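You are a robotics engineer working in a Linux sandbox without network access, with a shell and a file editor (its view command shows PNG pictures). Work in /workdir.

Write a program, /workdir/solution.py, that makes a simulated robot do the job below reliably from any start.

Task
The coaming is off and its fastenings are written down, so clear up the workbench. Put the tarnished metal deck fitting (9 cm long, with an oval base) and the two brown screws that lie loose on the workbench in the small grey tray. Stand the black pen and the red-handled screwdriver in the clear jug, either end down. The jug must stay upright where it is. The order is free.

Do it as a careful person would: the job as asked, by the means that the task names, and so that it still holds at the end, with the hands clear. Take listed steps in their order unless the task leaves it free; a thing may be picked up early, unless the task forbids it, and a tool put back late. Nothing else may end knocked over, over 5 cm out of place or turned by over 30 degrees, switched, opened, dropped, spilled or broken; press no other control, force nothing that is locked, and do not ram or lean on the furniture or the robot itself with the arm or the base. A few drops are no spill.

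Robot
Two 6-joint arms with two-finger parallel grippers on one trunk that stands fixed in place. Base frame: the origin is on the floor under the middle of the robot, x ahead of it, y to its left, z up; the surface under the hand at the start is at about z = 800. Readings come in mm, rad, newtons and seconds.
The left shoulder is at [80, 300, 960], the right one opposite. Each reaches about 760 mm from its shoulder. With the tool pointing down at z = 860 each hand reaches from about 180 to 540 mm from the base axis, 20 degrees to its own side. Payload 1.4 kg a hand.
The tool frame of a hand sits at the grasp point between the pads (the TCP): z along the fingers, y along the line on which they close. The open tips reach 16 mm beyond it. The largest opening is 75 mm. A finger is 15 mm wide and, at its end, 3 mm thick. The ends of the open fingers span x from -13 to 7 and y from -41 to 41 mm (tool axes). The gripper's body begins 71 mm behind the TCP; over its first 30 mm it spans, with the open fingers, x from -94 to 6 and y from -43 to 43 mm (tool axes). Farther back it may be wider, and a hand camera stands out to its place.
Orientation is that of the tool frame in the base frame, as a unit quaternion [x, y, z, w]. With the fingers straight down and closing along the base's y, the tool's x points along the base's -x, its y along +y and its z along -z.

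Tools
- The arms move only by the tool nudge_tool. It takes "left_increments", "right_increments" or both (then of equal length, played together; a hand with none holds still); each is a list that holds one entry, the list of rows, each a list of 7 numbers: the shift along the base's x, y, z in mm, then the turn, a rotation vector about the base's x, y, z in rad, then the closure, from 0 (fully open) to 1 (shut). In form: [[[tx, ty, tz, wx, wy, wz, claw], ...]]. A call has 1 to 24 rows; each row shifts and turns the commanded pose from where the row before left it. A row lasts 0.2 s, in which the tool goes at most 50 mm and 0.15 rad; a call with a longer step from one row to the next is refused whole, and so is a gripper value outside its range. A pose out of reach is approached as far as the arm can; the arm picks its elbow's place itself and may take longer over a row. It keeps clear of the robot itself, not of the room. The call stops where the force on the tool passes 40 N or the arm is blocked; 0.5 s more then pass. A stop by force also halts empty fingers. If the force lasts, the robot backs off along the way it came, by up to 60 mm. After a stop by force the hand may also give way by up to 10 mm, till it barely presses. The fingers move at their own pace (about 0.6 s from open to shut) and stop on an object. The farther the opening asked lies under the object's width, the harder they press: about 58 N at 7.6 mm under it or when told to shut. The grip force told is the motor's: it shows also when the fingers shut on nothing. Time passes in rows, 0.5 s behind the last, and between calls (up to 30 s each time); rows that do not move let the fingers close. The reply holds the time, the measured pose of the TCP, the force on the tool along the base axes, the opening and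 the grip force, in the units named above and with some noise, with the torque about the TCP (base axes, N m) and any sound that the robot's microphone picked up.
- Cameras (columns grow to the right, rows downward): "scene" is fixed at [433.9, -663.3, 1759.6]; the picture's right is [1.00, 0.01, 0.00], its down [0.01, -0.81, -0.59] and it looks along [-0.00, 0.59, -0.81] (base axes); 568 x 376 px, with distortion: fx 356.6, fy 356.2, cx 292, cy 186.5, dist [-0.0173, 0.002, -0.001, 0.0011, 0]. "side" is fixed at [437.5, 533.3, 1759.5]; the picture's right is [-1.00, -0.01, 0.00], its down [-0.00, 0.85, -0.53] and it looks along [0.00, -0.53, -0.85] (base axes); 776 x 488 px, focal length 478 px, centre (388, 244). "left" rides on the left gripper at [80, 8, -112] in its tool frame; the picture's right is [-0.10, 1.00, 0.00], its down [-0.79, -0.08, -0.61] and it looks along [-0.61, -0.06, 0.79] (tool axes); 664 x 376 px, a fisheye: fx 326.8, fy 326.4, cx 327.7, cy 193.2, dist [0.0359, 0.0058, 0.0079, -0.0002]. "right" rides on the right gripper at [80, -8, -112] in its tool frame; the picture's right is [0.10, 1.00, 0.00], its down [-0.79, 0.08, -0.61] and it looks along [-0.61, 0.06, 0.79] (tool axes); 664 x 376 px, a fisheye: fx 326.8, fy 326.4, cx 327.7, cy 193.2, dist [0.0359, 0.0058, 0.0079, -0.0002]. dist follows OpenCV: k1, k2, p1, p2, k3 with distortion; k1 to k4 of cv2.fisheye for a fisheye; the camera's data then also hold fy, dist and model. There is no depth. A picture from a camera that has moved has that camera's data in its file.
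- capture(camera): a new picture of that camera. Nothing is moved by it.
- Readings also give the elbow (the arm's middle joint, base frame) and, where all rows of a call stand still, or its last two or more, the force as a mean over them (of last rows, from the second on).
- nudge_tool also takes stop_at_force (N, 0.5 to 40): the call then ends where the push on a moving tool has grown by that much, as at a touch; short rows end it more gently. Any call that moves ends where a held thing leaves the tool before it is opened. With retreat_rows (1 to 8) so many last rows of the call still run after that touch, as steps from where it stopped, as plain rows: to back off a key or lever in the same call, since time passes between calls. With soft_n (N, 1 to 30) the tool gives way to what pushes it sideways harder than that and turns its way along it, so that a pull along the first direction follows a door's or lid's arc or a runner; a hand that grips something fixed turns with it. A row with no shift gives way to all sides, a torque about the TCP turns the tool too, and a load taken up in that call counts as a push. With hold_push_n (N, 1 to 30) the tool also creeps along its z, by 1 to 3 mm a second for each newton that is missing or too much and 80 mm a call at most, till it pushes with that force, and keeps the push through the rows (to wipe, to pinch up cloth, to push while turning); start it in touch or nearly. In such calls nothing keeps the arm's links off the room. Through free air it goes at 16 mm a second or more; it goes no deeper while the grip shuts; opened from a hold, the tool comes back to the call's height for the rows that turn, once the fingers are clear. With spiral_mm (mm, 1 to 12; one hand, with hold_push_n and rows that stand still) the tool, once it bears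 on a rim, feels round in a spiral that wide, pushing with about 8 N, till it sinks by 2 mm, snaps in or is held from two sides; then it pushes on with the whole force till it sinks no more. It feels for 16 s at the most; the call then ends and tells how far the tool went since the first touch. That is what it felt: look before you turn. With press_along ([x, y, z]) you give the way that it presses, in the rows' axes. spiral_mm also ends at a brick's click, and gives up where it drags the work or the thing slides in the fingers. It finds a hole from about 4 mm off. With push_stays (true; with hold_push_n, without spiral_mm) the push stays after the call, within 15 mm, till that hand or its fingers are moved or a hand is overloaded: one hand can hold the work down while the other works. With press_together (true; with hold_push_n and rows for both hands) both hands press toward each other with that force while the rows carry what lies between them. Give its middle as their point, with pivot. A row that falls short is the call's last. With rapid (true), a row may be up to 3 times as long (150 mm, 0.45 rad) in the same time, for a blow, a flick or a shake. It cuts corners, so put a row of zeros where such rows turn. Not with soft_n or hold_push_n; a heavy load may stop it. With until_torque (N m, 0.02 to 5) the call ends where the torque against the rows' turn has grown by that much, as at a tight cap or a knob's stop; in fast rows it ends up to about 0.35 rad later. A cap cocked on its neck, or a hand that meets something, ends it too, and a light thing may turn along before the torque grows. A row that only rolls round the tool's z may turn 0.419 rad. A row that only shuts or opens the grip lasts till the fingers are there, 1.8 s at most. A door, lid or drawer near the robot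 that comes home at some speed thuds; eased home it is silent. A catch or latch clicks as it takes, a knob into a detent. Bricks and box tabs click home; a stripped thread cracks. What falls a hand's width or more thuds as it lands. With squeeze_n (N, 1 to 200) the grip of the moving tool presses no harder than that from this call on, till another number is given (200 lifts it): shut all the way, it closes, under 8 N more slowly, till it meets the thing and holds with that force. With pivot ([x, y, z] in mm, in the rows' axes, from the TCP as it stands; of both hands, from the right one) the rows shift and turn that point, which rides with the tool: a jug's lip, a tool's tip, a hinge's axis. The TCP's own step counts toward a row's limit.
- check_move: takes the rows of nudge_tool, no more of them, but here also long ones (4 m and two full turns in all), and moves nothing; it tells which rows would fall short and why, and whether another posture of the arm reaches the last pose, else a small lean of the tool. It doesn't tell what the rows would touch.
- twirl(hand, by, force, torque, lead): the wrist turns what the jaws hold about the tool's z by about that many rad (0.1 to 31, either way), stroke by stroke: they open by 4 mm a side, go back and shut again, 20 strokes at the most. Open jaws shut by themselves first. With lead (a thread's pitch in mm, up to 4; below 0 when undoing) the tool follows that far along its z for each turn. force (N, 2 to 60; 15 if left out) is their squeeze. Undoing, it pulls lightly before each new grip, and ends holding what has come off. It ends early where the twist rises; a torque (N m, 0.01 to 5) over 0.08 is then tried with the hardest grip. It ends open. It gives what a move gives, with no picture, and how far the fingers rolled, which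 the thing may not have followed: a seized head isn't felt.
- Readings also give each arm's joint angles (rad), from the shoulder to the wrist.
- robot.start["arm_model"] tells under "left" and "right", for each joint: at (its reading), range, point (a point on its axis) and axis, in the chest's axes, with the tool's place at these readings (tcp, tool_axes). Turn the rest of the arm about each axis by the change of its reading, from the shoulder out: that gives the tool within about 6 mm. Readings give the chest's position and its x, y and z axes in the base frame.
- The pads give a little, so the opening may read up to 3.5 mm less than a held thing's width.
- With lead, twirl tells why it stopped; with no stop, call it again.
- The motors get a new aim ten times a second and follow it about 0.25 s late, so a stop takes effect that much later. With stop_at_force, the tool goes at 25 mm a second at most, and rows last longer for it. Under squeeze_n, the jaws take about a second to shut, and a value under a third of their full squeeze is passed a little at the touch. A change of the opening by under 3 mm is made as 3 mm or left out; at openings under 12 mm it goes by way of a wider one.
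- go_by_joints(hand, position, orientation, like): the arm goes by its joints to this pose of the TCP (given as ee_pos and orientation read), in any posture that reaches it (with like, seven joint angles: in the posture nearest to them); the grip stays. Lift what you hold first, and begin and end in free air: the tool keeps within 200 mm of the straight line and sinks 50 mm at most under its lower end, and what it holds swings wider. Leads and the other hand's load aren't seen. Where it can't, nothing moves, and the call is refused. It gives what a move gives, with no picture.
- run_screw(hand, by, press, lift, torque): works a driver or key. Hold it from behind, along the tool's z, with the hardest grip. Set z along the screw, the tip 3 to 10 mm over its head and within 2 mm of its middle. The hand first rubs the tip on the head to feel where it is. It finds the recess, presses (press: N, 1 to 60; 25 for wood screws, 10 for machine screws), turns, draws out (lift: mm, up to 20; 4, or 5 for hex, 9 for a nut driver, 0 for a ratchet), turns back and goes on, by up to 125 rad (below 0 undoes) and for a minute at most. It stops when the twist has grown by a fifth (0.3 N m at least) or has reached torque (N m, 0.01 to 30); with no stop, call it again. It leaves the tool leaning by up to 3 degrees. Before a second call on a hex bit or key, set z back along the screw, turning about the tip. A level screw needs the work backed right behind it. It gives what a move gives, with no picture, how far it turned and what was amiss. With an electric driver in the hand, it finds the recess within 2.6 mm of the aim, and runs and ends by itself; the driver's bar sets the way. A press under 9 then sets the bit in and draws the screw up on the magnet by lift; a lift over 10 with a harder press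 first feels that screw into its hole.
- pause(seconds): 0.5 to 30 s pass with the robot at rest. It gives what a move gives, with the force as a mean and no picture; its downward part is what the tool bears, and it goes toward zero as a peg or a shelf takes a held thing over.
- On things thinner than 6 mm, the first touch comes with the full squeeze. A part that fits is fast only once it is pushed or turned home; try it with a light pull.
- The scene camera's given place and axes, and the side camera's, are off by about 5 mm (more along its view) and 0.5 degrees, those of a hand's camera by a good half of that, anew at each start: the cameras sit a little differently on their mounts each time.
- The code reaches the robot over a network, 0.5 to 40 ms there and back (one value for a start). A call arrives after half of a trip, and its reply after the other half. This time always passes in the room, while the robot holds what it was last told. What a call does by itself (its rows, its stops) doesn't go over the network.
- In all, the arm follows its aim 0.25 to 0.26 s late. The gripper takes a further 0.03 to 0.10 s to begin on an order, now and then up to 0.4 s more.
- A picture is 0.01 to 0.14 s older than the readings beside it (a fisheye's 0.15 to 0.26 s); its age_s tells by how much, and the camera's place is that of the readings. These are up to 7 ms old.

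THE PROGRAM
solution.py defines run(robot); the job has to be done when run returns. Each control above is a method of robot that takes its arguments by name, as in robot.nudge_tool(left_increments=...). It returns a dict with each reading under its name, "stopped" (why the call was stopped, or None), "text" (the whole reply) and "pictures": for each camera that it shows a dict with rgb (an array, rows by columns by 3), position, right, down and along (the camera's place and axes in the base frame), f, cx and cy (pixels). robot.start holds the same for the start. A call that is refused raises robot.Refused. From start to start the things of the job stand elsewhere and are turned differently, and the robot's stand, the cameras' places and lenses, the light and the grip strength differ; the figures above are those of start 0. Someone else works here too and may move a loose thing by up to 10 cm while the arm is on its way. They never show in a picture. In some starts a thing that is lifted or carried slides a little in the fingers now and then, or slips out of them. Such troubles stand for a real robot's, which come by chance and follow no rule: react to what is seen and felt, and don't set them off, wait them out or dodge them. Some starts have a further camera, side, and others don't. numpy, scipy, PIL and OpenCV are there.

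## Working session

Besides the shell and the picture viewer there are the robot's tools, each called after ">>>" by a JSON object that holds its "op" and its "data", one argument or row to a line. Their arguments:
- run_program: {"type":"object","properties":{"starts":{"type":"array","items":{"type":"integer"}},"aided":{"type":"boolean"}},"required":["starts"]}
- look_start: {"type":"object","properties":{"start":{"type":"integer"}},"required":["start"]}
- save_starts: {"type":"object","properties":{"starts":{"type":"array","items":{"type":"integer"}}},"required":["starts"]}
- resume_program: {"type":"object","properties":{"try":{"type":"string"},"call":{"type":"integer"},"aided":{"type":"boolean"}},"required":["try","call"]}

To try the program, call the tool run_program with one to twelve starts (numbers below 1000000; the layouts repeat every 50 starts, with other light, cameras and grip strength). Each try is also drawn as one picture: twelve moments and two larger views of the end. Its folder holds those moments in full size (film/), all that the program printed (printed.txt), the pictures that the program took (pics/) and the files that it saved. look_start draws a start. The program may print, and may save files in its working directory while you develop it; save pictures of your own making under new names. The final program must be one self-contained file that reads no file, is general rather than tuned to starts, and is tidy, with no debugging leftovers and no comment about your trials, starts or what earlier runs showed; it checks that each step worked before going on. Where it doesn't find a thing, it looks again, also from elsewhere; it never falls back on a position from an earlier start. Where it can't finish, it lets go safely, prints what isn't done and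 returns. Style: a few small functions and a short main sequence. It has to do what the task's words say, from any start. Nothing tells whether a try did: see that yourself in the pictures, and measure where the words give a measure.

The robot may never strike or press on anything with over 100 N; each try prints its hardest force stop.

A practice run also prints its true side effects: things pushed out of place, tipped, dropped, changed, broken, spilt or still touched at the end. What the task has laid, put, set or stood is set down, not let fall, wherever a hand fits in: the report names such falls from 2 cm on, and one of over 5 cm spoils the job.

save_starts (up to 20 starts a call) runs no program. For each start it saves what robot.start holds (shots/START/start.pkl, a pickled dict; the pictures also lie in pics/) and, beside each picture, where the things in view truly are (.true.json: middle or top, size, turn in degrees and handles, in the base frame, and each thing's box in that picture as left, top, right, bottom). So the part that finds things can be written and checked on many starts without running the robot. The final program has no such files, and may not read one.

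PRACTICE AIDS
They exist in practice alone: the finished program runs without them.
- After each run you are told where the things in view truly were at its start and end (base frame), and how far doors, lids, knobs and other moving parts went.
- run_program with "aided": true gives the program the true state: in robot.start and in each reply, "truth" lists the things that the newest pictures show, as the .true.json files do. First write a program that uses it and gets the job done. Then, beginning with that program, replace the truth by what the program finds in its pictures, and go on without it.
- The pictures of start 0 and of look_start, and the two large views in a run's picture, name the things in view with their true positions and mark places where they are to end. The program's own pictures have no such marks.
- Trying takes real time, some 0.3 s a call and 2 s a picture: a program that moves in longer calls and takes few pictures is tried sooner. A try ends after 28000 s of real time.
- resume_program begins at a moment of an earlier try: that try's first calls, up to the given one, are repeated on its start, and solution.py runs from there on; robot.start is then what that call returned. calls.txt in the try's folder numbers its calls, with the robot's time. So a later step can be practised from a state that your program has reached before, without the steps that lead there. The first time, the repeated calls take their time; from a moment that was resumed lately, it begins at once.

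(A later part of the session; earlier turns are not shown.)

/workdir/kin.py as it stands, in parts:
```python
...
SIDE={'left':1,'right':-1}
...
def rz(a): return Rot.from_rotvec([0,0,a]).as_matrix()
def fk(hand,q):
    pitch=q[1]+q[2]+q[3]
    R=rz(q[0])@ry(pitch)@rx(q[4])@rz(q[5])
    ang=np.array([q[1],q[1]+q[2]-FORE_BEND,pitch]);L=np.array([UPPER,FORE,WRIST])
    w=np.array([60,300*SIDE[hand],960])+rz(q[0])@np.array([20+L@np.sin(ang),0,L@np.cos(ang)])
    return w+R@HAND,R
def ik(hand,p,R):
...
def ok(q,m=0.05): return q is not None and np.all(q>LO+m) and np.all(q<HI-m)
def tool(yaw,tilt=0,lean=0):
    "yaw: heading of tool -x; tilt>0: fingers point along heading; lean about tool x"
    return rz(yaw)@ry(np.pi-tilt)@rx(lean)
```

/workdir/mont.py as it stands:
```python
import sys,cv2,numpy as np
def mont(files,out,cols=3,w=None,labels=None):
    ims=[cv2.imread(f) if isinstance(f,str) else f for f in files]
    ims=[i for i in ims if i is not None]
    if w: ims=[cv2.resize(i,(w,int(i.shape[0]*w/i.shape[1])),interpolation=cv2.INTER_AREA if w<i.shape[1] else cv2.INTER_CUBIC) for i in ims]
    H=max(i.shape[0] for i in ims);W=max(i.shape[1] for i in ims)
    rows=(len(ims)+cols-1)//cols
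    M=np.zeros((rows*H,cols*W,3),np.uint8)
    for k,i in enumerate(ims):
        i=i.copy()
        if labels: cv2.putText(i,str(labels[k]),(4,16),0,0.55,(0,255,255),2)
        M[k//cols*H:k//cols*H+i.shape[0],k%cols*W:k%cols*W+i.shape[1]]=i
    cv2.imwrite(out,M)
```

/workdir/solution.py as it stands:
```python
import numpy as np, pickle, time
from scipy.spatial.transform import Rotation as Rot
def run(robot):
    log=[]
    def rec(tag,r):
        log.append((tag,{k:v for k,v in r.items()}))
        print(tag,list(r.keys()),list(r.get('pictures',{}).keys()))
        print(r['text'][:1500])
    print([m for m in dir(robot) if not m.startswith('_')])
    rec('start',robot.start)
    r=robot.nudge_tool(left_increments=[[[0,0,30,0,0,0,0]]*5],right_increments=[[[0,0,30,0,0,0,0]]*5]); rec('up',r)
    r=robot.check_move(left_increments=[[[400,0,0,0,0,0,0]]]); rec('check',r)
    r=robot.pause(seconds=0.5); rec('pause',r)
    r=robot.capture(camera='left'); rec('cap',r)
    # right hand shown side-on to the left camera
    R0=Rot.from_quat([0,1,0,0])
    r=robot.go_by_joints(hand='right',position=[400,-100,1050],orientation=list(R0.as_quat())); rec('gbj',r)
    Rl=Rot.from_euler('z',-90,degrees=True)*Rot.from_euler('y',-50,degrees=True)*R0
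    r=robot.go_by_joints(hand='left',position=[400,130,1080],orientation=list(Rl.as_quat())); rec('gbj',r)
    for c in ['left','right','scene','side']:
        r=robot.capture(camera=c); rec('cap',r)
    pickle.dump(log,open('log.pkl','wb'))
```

```bash
cd /workdir; cat > probe_base.py <<'E'
import pickle
class Arm:
    def __init__(s,robot,hand,log):
        s.robot,s.hand,s.log=robot,hand,log
        s.take(robot.start); s.cp,s.cR=s.p.copy(),s.R.copy(); s.claw=0
    def take(s,r):
        s.r=r;s.p=np.array(r[s.hand+'_ee_pos']);s.R=Rot.from_quat(r[s.hand+'_orientation']).as_matrix()
    def play(s,poses,claw=None,**kw):
        if claw is not None: s.claw=claw
        rows=[]
        for p,R in poses:
            rows.append([*map(float,p-s.cp),*map(float,Rot.from_matrix(R@s.cR.T).as_rotvec()),s.claw]);s.cp,s.cR=p,R
        for i in range(0,len(rows),24):
            r=s.robot.nudge_tool(**{s.hand+'_increments':[rows[i:i+24]]},**kw);s.take(r)
            if r['stopped']: print('STOP',r['stopped']);break
        print(s.hand,'t',r['time_s'],'cmd',np.round(s.cp),'err',np.round(s.p-s.cp,1),np.round(np.degrees(Rot.from_matrix(s.R@s.cR.T).as_rotvec()),1),'F',r[s.hand+'_ft_force'],'w',r[s.hand+'_gripper_width'],[k for k in r if 'reach' in k])
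        return r
    def go(s,p,R,**kw):
        p=np.array(p,float);q0=ik(s.hand,s.cp,s.cR);q1=ik(s.hand,p,R)
        if not ok(q1,0.02): print('no ik',p,q1);return None
        n=int(max(np.linalg.norm(p-s.cp)/30,np.abs(q1-q0).max()/0.08,1))+1
        return s.play([fk(s.hand,q0+(q1-q0)*t) for t in np.linspace(0,1,n+1)[1:]],**kw)
    def line(s,p,step=20,**kw):
        p=np.array(p,float);n=int(np.linalg.norm(p-s.cp)/step)+1;p0=s.cp
        return s.play([(p0+(p-p0)*t,s.cR) for t in np.linspace(0,1,n+1)[1:]],**kw)
    def snap(s,cam=None,tag=''):
        c=s.robot.capture(camera=cam or s.hand)
        s.log.append(dict(tag=tag,hand=s.hand,cam=cam or s.hand,pic=c['pictures'][cam or s.hand],truth=c.get('truth'),read={k:v for k,v in s.r.items() if k not in('pictures','truth','text')},cmd=(s.cp,s.cR)))
        return c
E
cat > probe1.py <<'E'
def run(robot):
    log=[];D=np.radians
    A={h:Arm(robot,h,log) for h in SIDE}
    for h,a in A.items():
        a.snap(tag='start');a.line(a.p+[0,0,110])
    for h,a in A.items():
        s=SIDE[h]
        for (x,y,z,yaw,tilt) in [(400,300,995,0,0),(300,250,1010,0,0),(300,100,1010,-20,0),(420,130,1000,-30,0),(480,250,985,0,5),(480,250,985,-80,5),(480,250,985,80,0),(540,200,1030,-15,25),(620,200,1030,-15,45),(400,250,985,0,-8),(400,300,995,0,0),(300,420,1000,-30,0)]:
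            if a.go([x,y*s,z],tool(D(yaw*s),D(tilt))): a.snap()
    A['left'].snap('scene');A['left'].snap('side')
    # the right hand seen side-on by the left camera
    A['right'].go([330,-120,1000],tool(0,0))
    A['left'].go([330,150,1060],tool(D(-80),D(35)));A['left'].snap(tag='other')
    A['right'].go([330,-120,1000],tool(D(90),0));A['left'].snap(tag='other')
    print(log[-1]['truth'])
    pickle.dump(log,open('log.pkl','wb'))
E
cat kin.py probe_base.py probe1.py > solution.py
```

```text
(no output)
```

>>> {"op": "run_program", "data": {
  "starts": [4,1],
  "aided": true
}}

```text
start 4: the program ran to its end; ended at 44 s after 39 calls; force stops 0; side effects: none; picture: runs/004_start4/film.png
truly, at the start (base frame, mm): red screwdriver middle [433.0, -294.0, 813.0], turned -149.0 degrees; measuring jug middle [645.0, -50.0, 872.0], turned 0.0 degrees; black pen middle [704.0, -274.0, 806.0], turned 54.0 degrees; old bronze screw middle [429.0, 89.0, 805.0], turned -80.0 degrees; screw tray middle [552.0, 194.0, 816.0], turned 94.0 degrees; old bronze screw middle [434.0, 291.0, 805.0], turned 173.0 degrees; fairlead middle [704.0, 210.0, 820.0], turned -131.0 degrees; spare pack release button middle [573.0, -390.0, 825.0], slid to -0.0 (shut 0.0, open 4.0); battery pack middle [630.0, -390.0, 822.0], turned 180.0 degrees; wooden wedge middle [670.0, 340.0, 809.0], turned -180.0 degrees; wooden wedge middle [670.0, 386.0, 809.0], turned -180.0 degrees; wooden wedge middle [670.0, 432.0, 809.0], turned -180.0 degrees; battery charger middle [660.0, -535.0, 824.0], turned 90.0 degrees; aft toe rail middle [788.0, 293.0, 819.0], turned 90.0 degrees; forward toe rail middle [788.0, -352.0, 819.0], turned 90.0 degrees; battery charger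 cord middle [658.0, -657.0, 811.0]
truly, at the end (base frame, mm): red screwdriver middle [433.0, -294.0, 813.0], turned -149.0 degrees; measuring jug middle [645.0, -50.0, 872.0], turned 0.0 degrees; black pen middle [704.0, -274.0, 806.0], turned 54.0 degrees; old bronze screw middle [429.0, 89.0, 805.0], turned -80.0 degrees; screw tray middle [552.0, 194.0, 816.0], turned 94.0 degrees; old bronze screw middle [434.0, 291.0, 805.0], turned 173.0 degrees; fairlead middle [704.0, 210.0, 820.0], turned -131.0 degrees; spare pack release button middle [573.0, -390.0, 825.0], slid to -0.0 (shut 0.0, open 4.0); battery pack middle [630.0, -390.0, 822.0], turned 180.0 degrees; wooden wedge middle [670.0, 340.0, 809.0], turned -180.0 degrees
truly, parts that move: spare pack release button slides from 0 (shut) to 4 (open) mm: -0 at the start, -0 to -0 on the way, -0 at the end
0.18348226  0.67970014  0.87784624  1.55339845 -0.08172049 -1.21152807]
no ik [ 480. -250.  985.] [1.55923448e-02 6.60694800e-01 9.22505597e-01 1.55839226e+00
 1.20921076e-16 1.41185575e+00]
right t 25.6 cmd [ 540. -200. 1030.] err [ 2.7 -0.1  6.5] [ 0.  -1.5 -0.3] F [-4.6, -0.2, -2.0] w 75.0 []
right t 27.8 cmd [ 620. -200. 1030.] err [-0.9  0.8 -7.9] [-0.4  0.9 -0.2] F [9.2, 2.5, 3.4] w 75.0 []
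no ik [ 400. -250.  985.] [ 0.12231791  0.60927669  1.04063137  1.63028107 -0.01698176  0.12113919]
right t 30.2 cmd [ 400. -300.  995.] err [ 0.5  2.2 -3. ] [0.1 0.3 0.3] F [2.7, 0.7, 1.2] w 75.0 []
right t 33.0 cmd [ 300. -420. 1000.] err [-1.5  1.2 -2.1] [-0.   0.6  0. ] F [2.8, -0.7, 1.5] w 75.0 []
right t 37.4 cmd [ 330. -120. 1000.] err [-1.2  0.6  2.3] [ 0.1 -0.5  0.1] F [-4.6, -3.6, -2.6] w 75.0 []
left t 39.9 cmd [ 330.  150. 1060.] err [-1.3  2.4 -5.6] [0.5 1.  0.7] F [0.8, 1.5, -1.6] w 75.0 []
right t 44.2 cmd [ 330. -120. 1000.] err [ 0.9 -1.1 -2.1] [-0.2  0.2 -0.6] F [-2.1, -1.7, -2.1] w 75.0 []
[{'name': 'red screwdriver', 'centre': [433.0, -294.0, 813.0], 'size': [133.0, 26.0, 26.0], 'yaw': -149.0, 'tilt': 0, 'foot_top_z': [800.0, 826.0]}, {'name': 'measuring jug', 'centre': [645.0, -50.0, 872.0], 'size': [173.0, 120.0, 145.0], 'yaw': 0.0, 'tilt': 0, 'foot_top_z': [800.0, 945.0], 'handles': [[725.0, -50.0, 880.0]]}, {'name': 'black pen', 'centre': [704.0, -274.0, 806.0], 'size': [132.0, 14.0, 11.0], 'yaw': 54.0, 'tilt': 0, 'foot_top_z': [800.0, 811.0]}, {'name': 'old bronze screw', 'centre': [429.0, 89.0, 805.0], 'size': [37.0, 10.0, 10.0], 'yaw': -80.0, 'tilt': 0, 'foot_top_z': [799.0, 810.0]}, {'name': 'screw tray', 'centre': [552.0, 194.0, 816.0], 'size': [130.0, 90.0, 32.0], 'yaw': 94.0, 'tilt': 0, 'foot_top_z': [800.0, 832.0]}, {'name': 'old bronze screw', 'centre': [434.0, 291.0, 805.0], 'size': [37.0, 10.0, 10.0], 'yaw': 173.0, 'tilt': 0, 'foot_top_z': [799.0, 810.0]}, {'name': 'fairlead', 'centre': [704.0, 210.0, 820.0], 'size': [86.0, 35.0, 47.0], 'yaw': -131.0, 'tilt': 3, 'foot_top_z': [796.0, 845.0]}, {'name': 'spare pack release button', 'centre': [573.0, -390.0, 825.0], 'moves': 'slides', 'axis': [1.0, 0.0, 0.0], 'now': -0.0, 'shut_open': [0.0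, 4.0]}, {'name': 'battery pack', 'centre': [630.0, -390.0, 822.0], 'size': [114.0, 76.0, 44.0], 'yaw': 180.0, 'tilt': 180, 'foot_top_z': [800.0, 844.0]}, {'name': 'wooden wedge', 'centre': [670.0, 340.0, 809.0], 'size': [110.0, 32.0, 18.0], 'yaw': -180.0, 'tilt': 0, 'foot_top_z': [800.0, 818.0]}]

start 1: the program ran to its end; ended at 44 s after 39 calls; force stops 0; side effects: none; picture: runs/004_start1/film.png
truly, at the start (base frame, mm): red screwdriver middle [337.0, -255.0, 813.0], turned -131.0 degrees; measuring jug middle [495.0, -100.0, 872.0], turned 0.0 degrees; black pen middle [487.0, -263.0, 806.0], turned -102.0 degrees; old bronze screw middle [414.0, 60.0, 805.0], turned -54.0 degrees; screw tray middle [517.0, 156.0, 816.0], turned 180.0 degrees; old bronze screw middle [330.0, 92.0, 805.0], turned -47.0 degrees; fairlead middle [529.0, -3.0, 820.0], turned 176.0 degrees; wooden wedge middle [520.0, 290.0, 809.0], turned -180.0 degrees; wooden wedge middle [520.0, 336.0, 809.0], turned -180.0 degrees; spare pack release button middle [423.0, -440.0, 825.0], slid to -0.0 (shut 0.0, open 4.0); wooden wedge middle [520.0, 382.0, 809.0], turned -180.0 degrees; battery pack middle [480.0, -440.0, 822.0], turned 180.0 degrees; aft toe rail middle [638.0, 243.0, 819.0], turned 90.0 degrees; forward toe rail middle [638.0, -402.0, 819.0], turned 90.0 degrees; battery charger middle [510.0, -585.0, 824.0], turned 90.0 degrees; sanding block middle [705.0, 260.0, 815.0], turned 92.0 degrees
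truly, at the end (base frame, mm): red screwdriver middle [337.0, -255.0, 813.0], turned -131.0 degrees; measuring jug middle [495.0, -100.0, 872.0], turned 0.0 degrees; black pen middle [487.0, -263.0, 806.0], turned -102.0 degrees; old bronze screw middle [414.0, 60.0, 805.0], turned -54.0 degrees; screw tray middle [517.0, 156.0, 816.0], turned 180.0 degrees; old bronze screw middle [330.0, 92.0, 805.0], turned -47.0 degrees; fairlead middle [529.0, -3.0, 820.0], turned 176.0 degrees; wooden wedge middle [520.0, 290.0, 809.0], turned -180.0 degrees; wooden wedge middle [520.0, 336.0, 809.0], turned -180.0 degrees; spare pack release button middle [423.0, -440.0, 825.0], slid to -0.0 (shut 0.0, open 4.0); wooden wedge middle [520.0, 382.0, 809.0], turned -180.0 degrees; aft toe rail middle [638.0, 243.0, 819.0], turned 90.0 degrees; battery pack middle [480.0, -440.0, 822.0], turned 180.0 degrees; long screwdriver middle [695.0, -31.0, 813.0], turned -92.0 degrees
truly, parts that move: spare pack release button slides from 0 (shut) to 4 (open) mm: -0 at the start, -0 to -0 on the way, -0 at the end
 F [5.6, 1.4, 0.9] w 75.0 []
right t 32.4 cmd [ 300. -420. 1000.] err [ 0.8  1.2 -0.6] [-0.2  0.3 -0.2] F [3.0, -0.4, 2.1] w 75.0 []
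right t 36.7 cmd [ 330. -120. 1000.] err [-1.5 -0.6  0.5] [0.3 0.1 0.1] F [1.6, 0.2, 0.6] w 75.0 []
left t 39.3 cmd [ 330.  150. 1060.] err [-1.4  2.5 -5.8] [0.9 1.  0.6] F [-2.3, 1.2, -4.1] w 75.0 []
right t 43.6 cmd [ 330. -120. 1000.] err [ 0.4 -0.2 -2.1] [-0.2  0.4 -0.4] F [6.2, 3.3, 3.6] w 75.0 []
[{'name': 'red screwdriver', 'centre': [337.0, -255.0, 813.0], 'size': [133.0, 26.0, 26.0], 'yaw': -131.0, 'tilt': 0, 'foot_top_z': [800.0, 826.0]}, {'name': 'measuring jug', 'centre': [495.0, -100.0, 872.0], 'size': [173.0, 120.0, 145.0], 'yaw': 0.0, 'tilt': 0, 'foot_top_z': [800.0, 945.0], 'handles': [[575.0, -100.0, 880.0]]}, {'name': 'black pen', 'centre': [487.0, -263.0, 806.0], 'size': [132.0, 14.0, 11.0], 'yaw': -102.0, 'tilt': 0, 'foot_top_z': [800.0, 811.0]}, {'name': 'old bronze screw', 'centre': [414.0, 60.0, 805.0], 'size': [37.0, 10.0, 10.0], 'yaw': -54.0, 'tilt': 0, 'foot_top_z': [799.0, 810.0]}, {'name': 'screw tray', 'centre': [517.0, 156.0, 816.0], 'size': [130.0, 90.0, 32.0], 'yaw': 180.0, 'tilt': 0, 'foot_top_z': [800.0, 832.0]}, {'name': 'old bronze screw', 'centre': [330.0, 92.0, 805.0], 'size': [37.0, 10.0, 10.0], 'yaw': -47.0, 'tilt': 0, 'foot_top_z': [799.0, 810.0]}, {'name': 'fairlead', 'centre': [529.0, -3.0, 820.0], 'size': [86.0, 35.0, 47.0], 'yaw': 176.0, 'tilt': 3, 'foot_top_z': [796.0, 845.0]}, {'name': 'wooden wedge', 'centre': [520.0, 290.0, 809.0], 'size': [110.0, 32.0, 18.0], 'yaw': -180.0, 'tilt': 0, 'foot_top_z': [800.0, 818.0]}, {'name': 'wooden wedge', 'centre': [520.0, 336.0, 809.0], 'size': [110.0, 32.0, 18.0], 'yaw': -180.0, 'tilt': 0, 'foot_top_z': [800.0, 818.0]}, {'name': 'spare pack release button', 'centre': [423.0, -440.0, 825.0], 'moves': 'slides', 'axis': [1.0, 0.0, 0.0], 'now': -0.0, 'shut_open': [0.0, 4.0]}, {'name': 'wooden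 wedge', 'centre': [520.0, 382.0, 809.0], 'size': [110.0, 32.0, 18.0], 'yaw': -180.0, 'tilt': 0, 'foot_top_z': [800.0, 818.0]}, {'name': 'aft toe rail', 'centre': [638.0, 243.0, 819.0], 'size': [641.0, 32.0, 38.0], 'yaw': 90.0, 'tilt': 0, 'foot_top_z': [800.0, 838.0]}, {'name': 'battery pack', 'centre': [480.0, -440.0, 822.0], 'size': [114.0, 76.0, 44.0], 'yaw': 180.0, 'tilt': 180, 'foot_top_z': [800.0, 844.0]}, {'name': 'long screwdriver', 'centre': [695.0, -31.0, 813.0], 'size': [258.0, 26.0, 26.0], 'yaw': -92.0, 'tilt': 0, 'foot_top_z': [800.0, 826.0]}]
```

```bash
cd /workdir; grep -v "^\[{" runs/004_start4/printed.txt | cut -c1-170; python3 - <<'E'
import pickle
from mont import *
L=pickle.load(open('runs/004_start4/log.pkl','rb'))
print(len(L))
ims=[l['pic']['rgb'][...,::-1] for l in L if l['cam'] in('left','right')]
mont(ims[2:17],'v/a.png',3,labels=range(2,17))
mont([cv2.resize(i,None,fx=1.4,fy=1.4,interpolation=cv2.INTER_CUBIC) for i in ims[-2:]],'v/b.png',2)
E
```

```text
left t 1.9 cmd [398. 300. 995.] err [ 2.5 -0.6  3.5] [ 0.1 -0.3 -0. ] F [-7.4, -0.5, -3.3] w 75.0 []
right t 3.7 cmd [ 399. -302.  994.] err [-0.3  0.7 -0.1] [-0.  -0.2  0.1] F [-4.2, -0.3, -1.5] w 75.0 []
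left t 4.6 cmd [400. 300. 995.] err [ 0.6 -0.5  3. ] [ 0.1 -0.6 -0.3] F [-4.0, 0.5, -2.5] w 75.0 []
left t 6.4 cmd [ 300.  250. 1010.] err [2.2 1.8 1.6] [0.1 0.3 0. ] F [4.0, 0.3, 1.7] w 75.0 []
left t 8.3 cmd [ 300.  100. 1010.] err [0.2 0.9 0.8] [-0.3 -0.2 -0. ] F [2.2, -1.2, 1.5] w 75.0 []
no ik [ 420.  130. 1000.] [-4.49375180e-01  7.96087291e-01  6.25567762e-01  1.71993760e+00
  9.08142499e-18  7.42235952e-02]
no ik [480. 250. 985.] [-0.11082091  0.78866321  0.69009354  1.57610208 -0.00963907 -0.11040263]
no ik [480. 250. 985.] [-0.18348226  0.67970014  0.87784624  1.55339845  0.08172049  1.21152807]
no ik [480. 250. 985.] [-1.55923448e-02  6.60694800e-01  9.22505597e-01  1.55839226e+00
 -1.20921076e-16 -1.41185575e+00]
left t 10.9 cmd [ 540.  200. 1030.] err [ 1.6 -0.3  2.2] [-0.  -0.2  0.1] F [-9.6, 1.2, -4.2] w 75.0 []
left t 13.2 cmd [ 620.  200. 1030.] err [-1.  -2.3 -8.1] [0.3 1.4 0.1] F [0.2, -0.4, -0.8] w 75.0 []
no ik [400. 250. 985.] [-0.12231791  0.60927669  1.04063137  1.63028107  0.01698176 -0.12113919]
left t 15.6 cmd [400. 300. 995.] err [ 0.5 -1.5 -2. ] [-0.3  0.3 -0.3] F [9.3, -1.3, 2.6] w 75.0 []
left t 18.4 cmd [ 300.  420. 1000.] err [-0.4 -1.1 -0.5] [ 0.1  0.4 -0. ] F [4.4, -0.1, 2.2] w 75.0 []
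right t 19.4 cmd [ 400. -300.  995.] err [-1.2 -0.4  0.9] [-0.1 -0.5  0.1] F [-4.5, 0.0, -2.6] w 75.0 []
right t 21.2 cmd [ 300. -250. 1010.] err [ 0.3 -1.1  0.7] [-0.   0.3  0.3] F [4.6, 0.3, 1.9] w 75.0 []
right t 23.0 cmd [ 300. -100. 1010.] err [-1.1  0.9  2.9] [ 0.4 -0.4  0.1] F [-6.6, -5.1, -3.5] w 75.0 []
no ik [ 420. -130. 1000.] [ 4.49375180e-01  7.96087291e-01  6.25567762e-01  1.71993760e+00
 -9.08142499e-18 -7.42235952e-02]
no ik [ 480. -250.  985.] [0.11082091 0.78866321 0.69009354 1.57610208 0.00963907 0.11040263]
no ik [ 480. -250.  985.] [ 0.18348226  0.67970014  0.87784624  1.55339845 -0.08172049 -1.21152807]
no ik [ 480. -250.  985.] [1.55923448e-02 6.60694800e-01 9.22505597e-01 1.55839226e+00
 1.20921076e-16 1.41185575e+00]
right t 25.6 cmd [ 540. -200. 1030.] err [ 2.7 -0.1  6.5] [ 0.  -1.5 -0.3] F [-4.6, -0.2, -2.0] w 75.0 []
right t 27.8 cmd [ 620. -200. 1030.] err [-0.9  0.8 -7.9] [-0.4  0.9 -0.2] F [9.2, 2.5, 3.4] w 75.0 []
no ik [ 400. -250.  985.] [ 0.12231791  0.60927669  1.04063137  1.63028107 -0.01698176  0.12113919]
right t 30.2 cmd [ 400. -300.  995.] err [ 0.5  2.2 -3. ] [0.1 0.3 0.3] F [2.7, 0.7, 1.2] w 75.0 []
right t 33.0 cmd [ 300. -420. 1000.] err [-1.5  1.2 -2.1] [-0.   0.6  0. ] F [2.8, -0.7, 1.5] w 75.0 []
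right t 37.4 cmd [ 330. -120. 1000.] err [-1.2  0.6  2.3] [ 0.1 -0.5  0.1] F [-4.6, -3.6, -2.6] w 75.0 []
left t 39.9 cmd [ 330.  150. 1060.] err [-1.3  2.4 -5.6] [0.5 1.  0.7] F [0.8, 1.5, -1.6] w 75.0 []
right t 44.2 cmd [ 330. -120. 1000.] err [ 0.9 -1.1 -2.1] [-0.2  0.2 -0.6] F [-2.1, -1.7, -2.1] w 75.0 []
20
```

View /workdir/v/a.png

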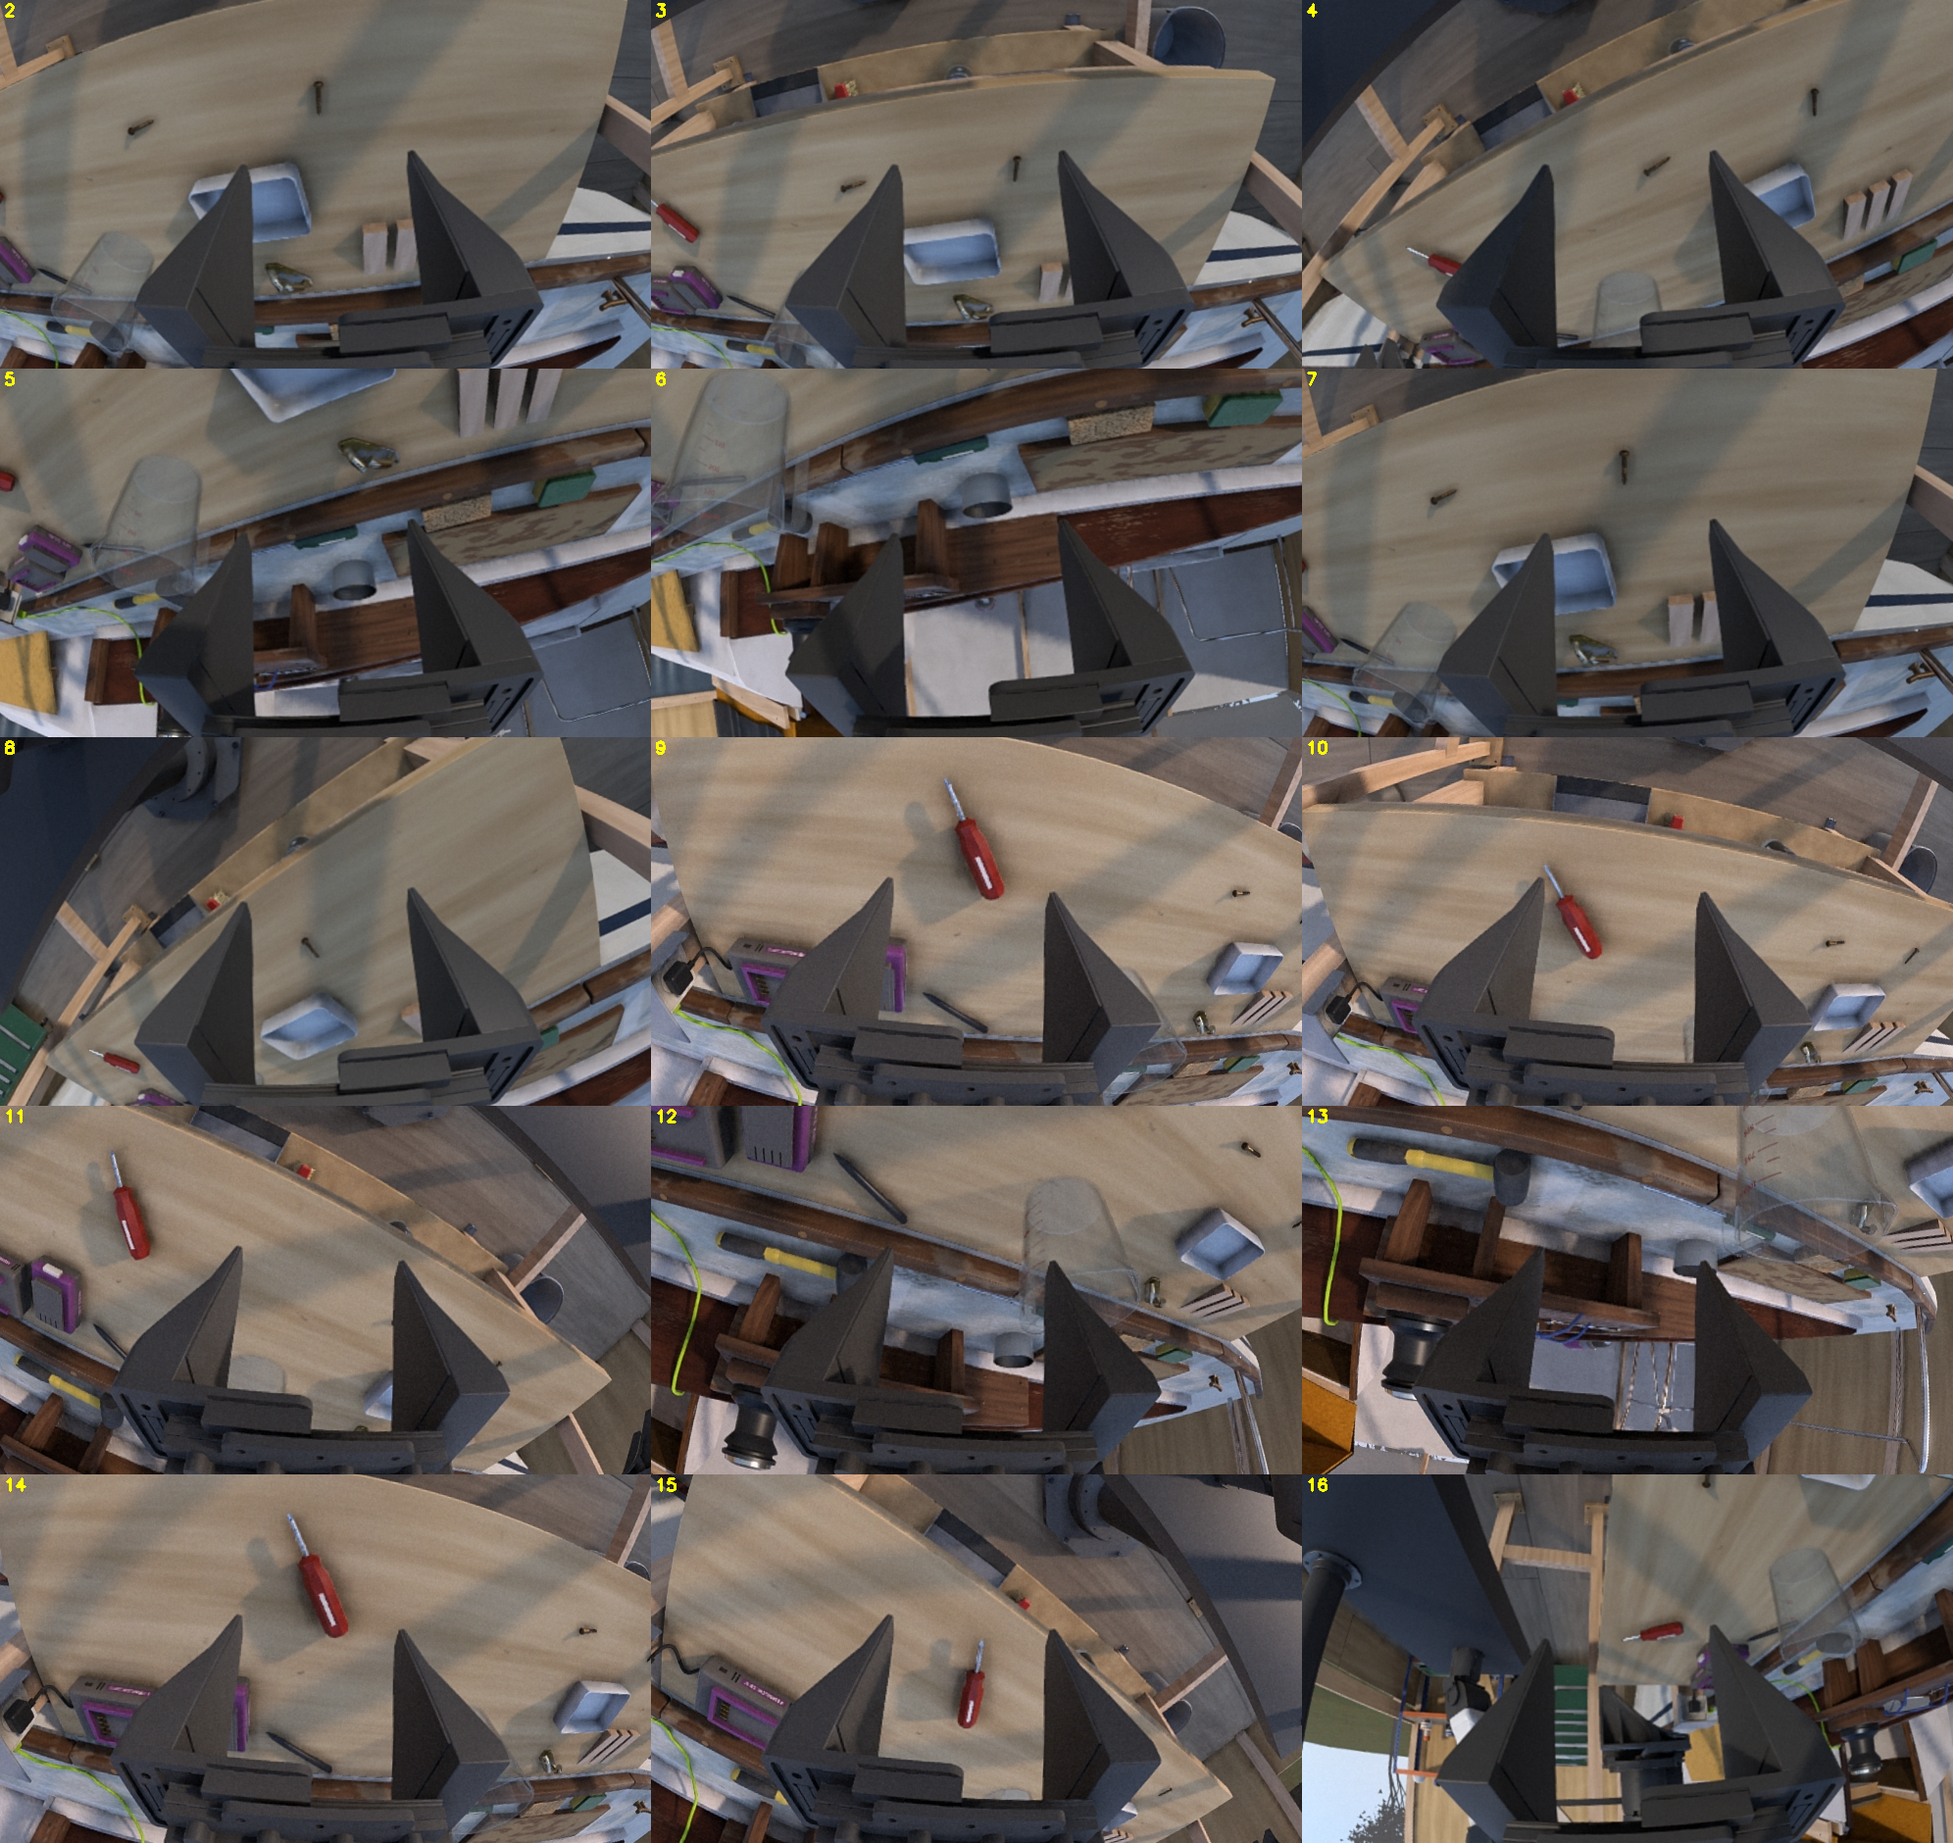

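View /workdir/v/b.png

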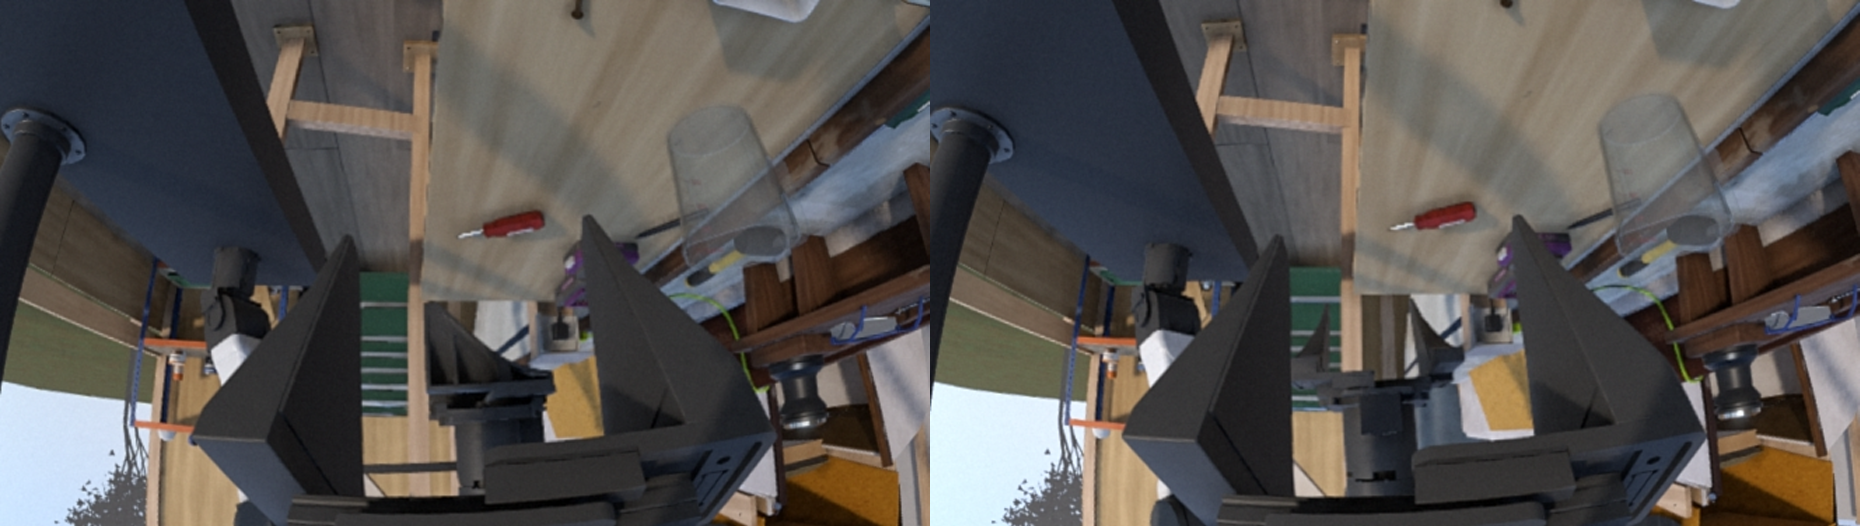

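```bash
cd /workdir; cat > cam.py <<'E'
import numpy as np
def axes(c): return np.array([c['right'],c['down'],c['along']],float)
def project(c,P,M=None,pos=None):
    M=axes(c) if M is None else M; pos=c['position'] if pos is None else pos
    v=(np.asarray(P,float)-pos)@M.T
    k=c.get('dist',np.zeros(5))
    if c.get('model')=='fisheye':
        r=np.hypot(v[...,0],v[...,1])+1e-9;t=np.arctan2(r,v[...,2]);t2=t*t
        s=t*(1+t2*(k[0]+t2*(k[1]+t2*(k[2]+t2*k[3]))))/r
        x,y=v[...,0]*s,v[...,1]*s
    else:
        z=np.maximum(v[...,2],1);a,b=v[...,0]/z,v[...,1]/z;r2=a*a+b*b
        s=1+r2*(k[0]+r2*(k[1]+r2*k[4]))
        x=a*s+2*k[2]*a*b+k[3]*(r2+2*a*a);y=b*s+k[2]*(r2+2*b*b)+2*k[3]*a*b
    return np.stack([c['f']*x+c['cx'],c.get('fy',c['f'])*y+c['cy']],-1)
E
cat > fitcam.py <<'E'
from kin import *
from cam import *
from scipy.optimize import least_squares
import pickle,sys
def ring(x,r,z,n=12):
    a=np.linspace(0,2*np.pi,n,endpoint=False);return np.c_[np.full(n,x),r*np.cos(a),z+r*np.sin(a)]
def rbox(l,w,r,z):
    return np.array([[sx*(l/2-r)+r*np.cos(a)*sx,sy*(w/2-r)+r*np.sin(a)*sy,z] for sx in(1,-1) for sy in (1,-1) for a in np.linspace(0,np.pi/2,4)])
MOD={'red screwdriver':np.r_[ring(-66.5,9,0),ring(-58,13,0),ring(10,12,0),ring(66.5,2,0)],
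'old bronze screw':np.r_[ring(-17,5,0),ring(18.5,1,-3)],
'black pen':np.r_[ring(-66,5,0),ring(66,1,0),ring(50,5,0)],
'screw tray':np.r_[rbox(130,90,10,16),rbox(122,82,8,-16)],
'spare pack release button':np.array([[x,y,z] for x in(-3,3) for y in(-13,13) for z in(-5,5)]),
'battery pack':np.r_[rbox(114,76,6,-22),rbox(114,76,6,8)],
'wooden wedge':np.array([[55,16,9],[55,-16,9],[55,16,-9],[55,-16,-9],[-55,16,-9],[-55,-16,-9]]),
}
W={'battery pack':0.2,'spare pack release button':0.5}
def truepose(l,verbose=False):
    c=l['pic'];obs=[]
    for t in l['truth']:
        if t['name'] in MOD and 'box' in t:
            P=MOD[t['name']]@rz(np.radians(t.get('yaw',0))).T+t['centre']
            b=np.array(t['box'],float)
            if b[0]<-60 or b[2]>724 or b[1]<-60 or b[3]>436 : continue
            obs.append((t['name'],P,b))
    if len(obs)<2: return None
    tcp=np.array(l['read'][l['cam']+'_ee_pos'])
    def pose(x):
        Q=Rot.from_rotvec(x[:3]).as_matrix();return axes(c)@Q.T,tcp+Q@(c['position']-tcp)+x[3:]
    def res(x,pr=True):
        M,pos=pose(x);r=[]
        for n,P,b in obs:
            u=project(c,P,M,pos);r.append((np.r_[u.min(0),u.max(0)]-b)*W.get(n,1))
        return np.r_[np.concatenate(r),x[3:]/15] if pr else r
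    s=least_squares(res,np.zeros(6),loss='soft_l1',x_scale=[.01]*3+[3]*3)
    if verbose:
        for o,r in zip(obs,res(s.x,False)): print('    ',o[0],np.round(r,1))
    cov=np.linalg.inv(s.jac.T@s.jac)
    return s.x,np.sqrt(np.mean(s.fun**2)),len(obs),np.sqrt(np.diag(cov)),pose(s.x)
if __name__=='__main__':
  for f in sys.argv[1:]:
    print(f)
    for i,l in enumerate(pickle.load(open(f+'/log.pkl','rb'))):
        if l['cam'] not in SIDE or l['cam']!=l['hand']: continue
        r=truepose(l,i in(2,9) and 0)
        if r is None: continue
        R=Rot.from_quat(l['read'][l['cam']+'_orientation']).as_matrix()
        print(i,l['cam'],np.round(l['read'][l['cam']+'_ee_pos']),'rot',np.round(np.degrees(r[0][:3]),1),'tool',np.round(np.degrees(R.T@r[0][:3]),1),'dp',np.round(r[0][3:],1),'rms %.1f'%r[1],r[2],'sd',np.round(r[3][3:],1))
E
python3 fitcam.py runs/004_start4 runs/004_start1
```

```text
runs/004_start4
runs/004_start1
```

```bash
cd /workdir; python3 - <<'E'
import pickle
L=pickle.load(open('runs/004_start4/log.pkl','rb'))
print([sum('box' in t for t in l['truth']) for l in L]); print(L[3]['pic'].keys()); print([l['pic']['age_s'] for l in L])
E
ls runs/004_start4/pics | head -20
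```

```text
[0, 0, 0, 0, 0, 0, 0, 0, 0, 0, 0, 0, 0, 0, 0, 0, 0, 0, 0, 0]
dict_keys(['position', 'right', 'down', 'along', 'f', 'cx', 'cy', 'fy', 'dist', 'model', 'age_s', 'rgb'])
[0.242, 0.216, 0.255, 0.26, 0.231, 0.243, 0.237, 0.23, 0.255, 0.198, 0.203, 0.218, 0.21, 0.213, 0.216, 0.218, 0.118, 0.116, 0.242, 0.24]
000_left.json
000_left.png
000_right.json
000_right.png
000_scene.json
000_scene.png
000_side.json
000_side.png
001_left.json
001_left.png
003_right.json
003_right.png
006_left.json
006_left.png
009_left.json
009_left.png
011_left.json
011_left.png
013_left.json
013_left.png
```

```bash
cd /workdir; cat > ortho.py <<'E'
from kin import *
from cam import *
import cv2
from mont import mont
def ortho(c,x0=150,x1=850,y0=-650,y1=650,res=2,z=803,M=None,pos=None):
    X,Y=np.meshgrid(np.arange(x0,x1,res),np.arange(y0,y1,res),indexing='ij')
    u=project(c,np.stack([X,Y,np.full(X.shape,z)],-1),M,pos).astype(np.float32)
    return cv2.remap(c['rgb'],u[...,0],u[...,1],cv2.INTER_LINEAR)
def overlay(c,truth,M=None,pos=None,scale=1):
    im=cv2.resize(np.ascontiguousarray(c['rgb'][...,::-1]),None,fx=scale,fy=scale,interpolation=cv2.INTER_CUBIC)
    for t in truth:
        if 'size' not in t or 'rail' in t['name']: continue
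        l,w,h=t['size'];R=rz(np.radians(t['yaw']));C=np.array(t['centre'])
        if 'jug' in t['name']:
            C=C-R@[20,0,0];a=np.linspace(0,2*np.pi,40)
            loops=[np.c_[r*np.cos(a),r*np.sin(a),0*a+z]+C for r,z in((60,73),(45,-72))]
        elif 'tray' in t['name']: loops=[np.array([[l,w,h],[l,-w,h],[-l,-w,h],[-l,w,h],[l,w,h]])/2@R.T+C]
        else: loops=[np.array([[l,0,0],[-l,0,0]])/2@R.T+C]
        for P in loops:
            P=np.concatenate([np.linspace(a,b,5) for a,b in zip(P[:-1],P[1:])])
            u=(project(c,P,M,pos)+.5)*scale-.5
            if np.abs(u).max()<3000: cv2.polylines(im,[np.round(u*16).astype(np.int32)],False,(0,255,0),1,cv2.LINE_AA,4)
    return im
E
python3 - <<'E'
from ortho import *
import pickle
L=pickle.load(open('runs/004_start4/log.pkl','rb'))
L2=pickle.load(open('runs/004_start1/log.pkl','rb'))
mont([overlay(l['pic'],l['truth']) for l in [L[i] for i in (0,2,4,5,9,12)]+[L2[i] for i in (0,2,4,5,9,12)]],'v/a.png',3)
E
```

```text
(no output)
```

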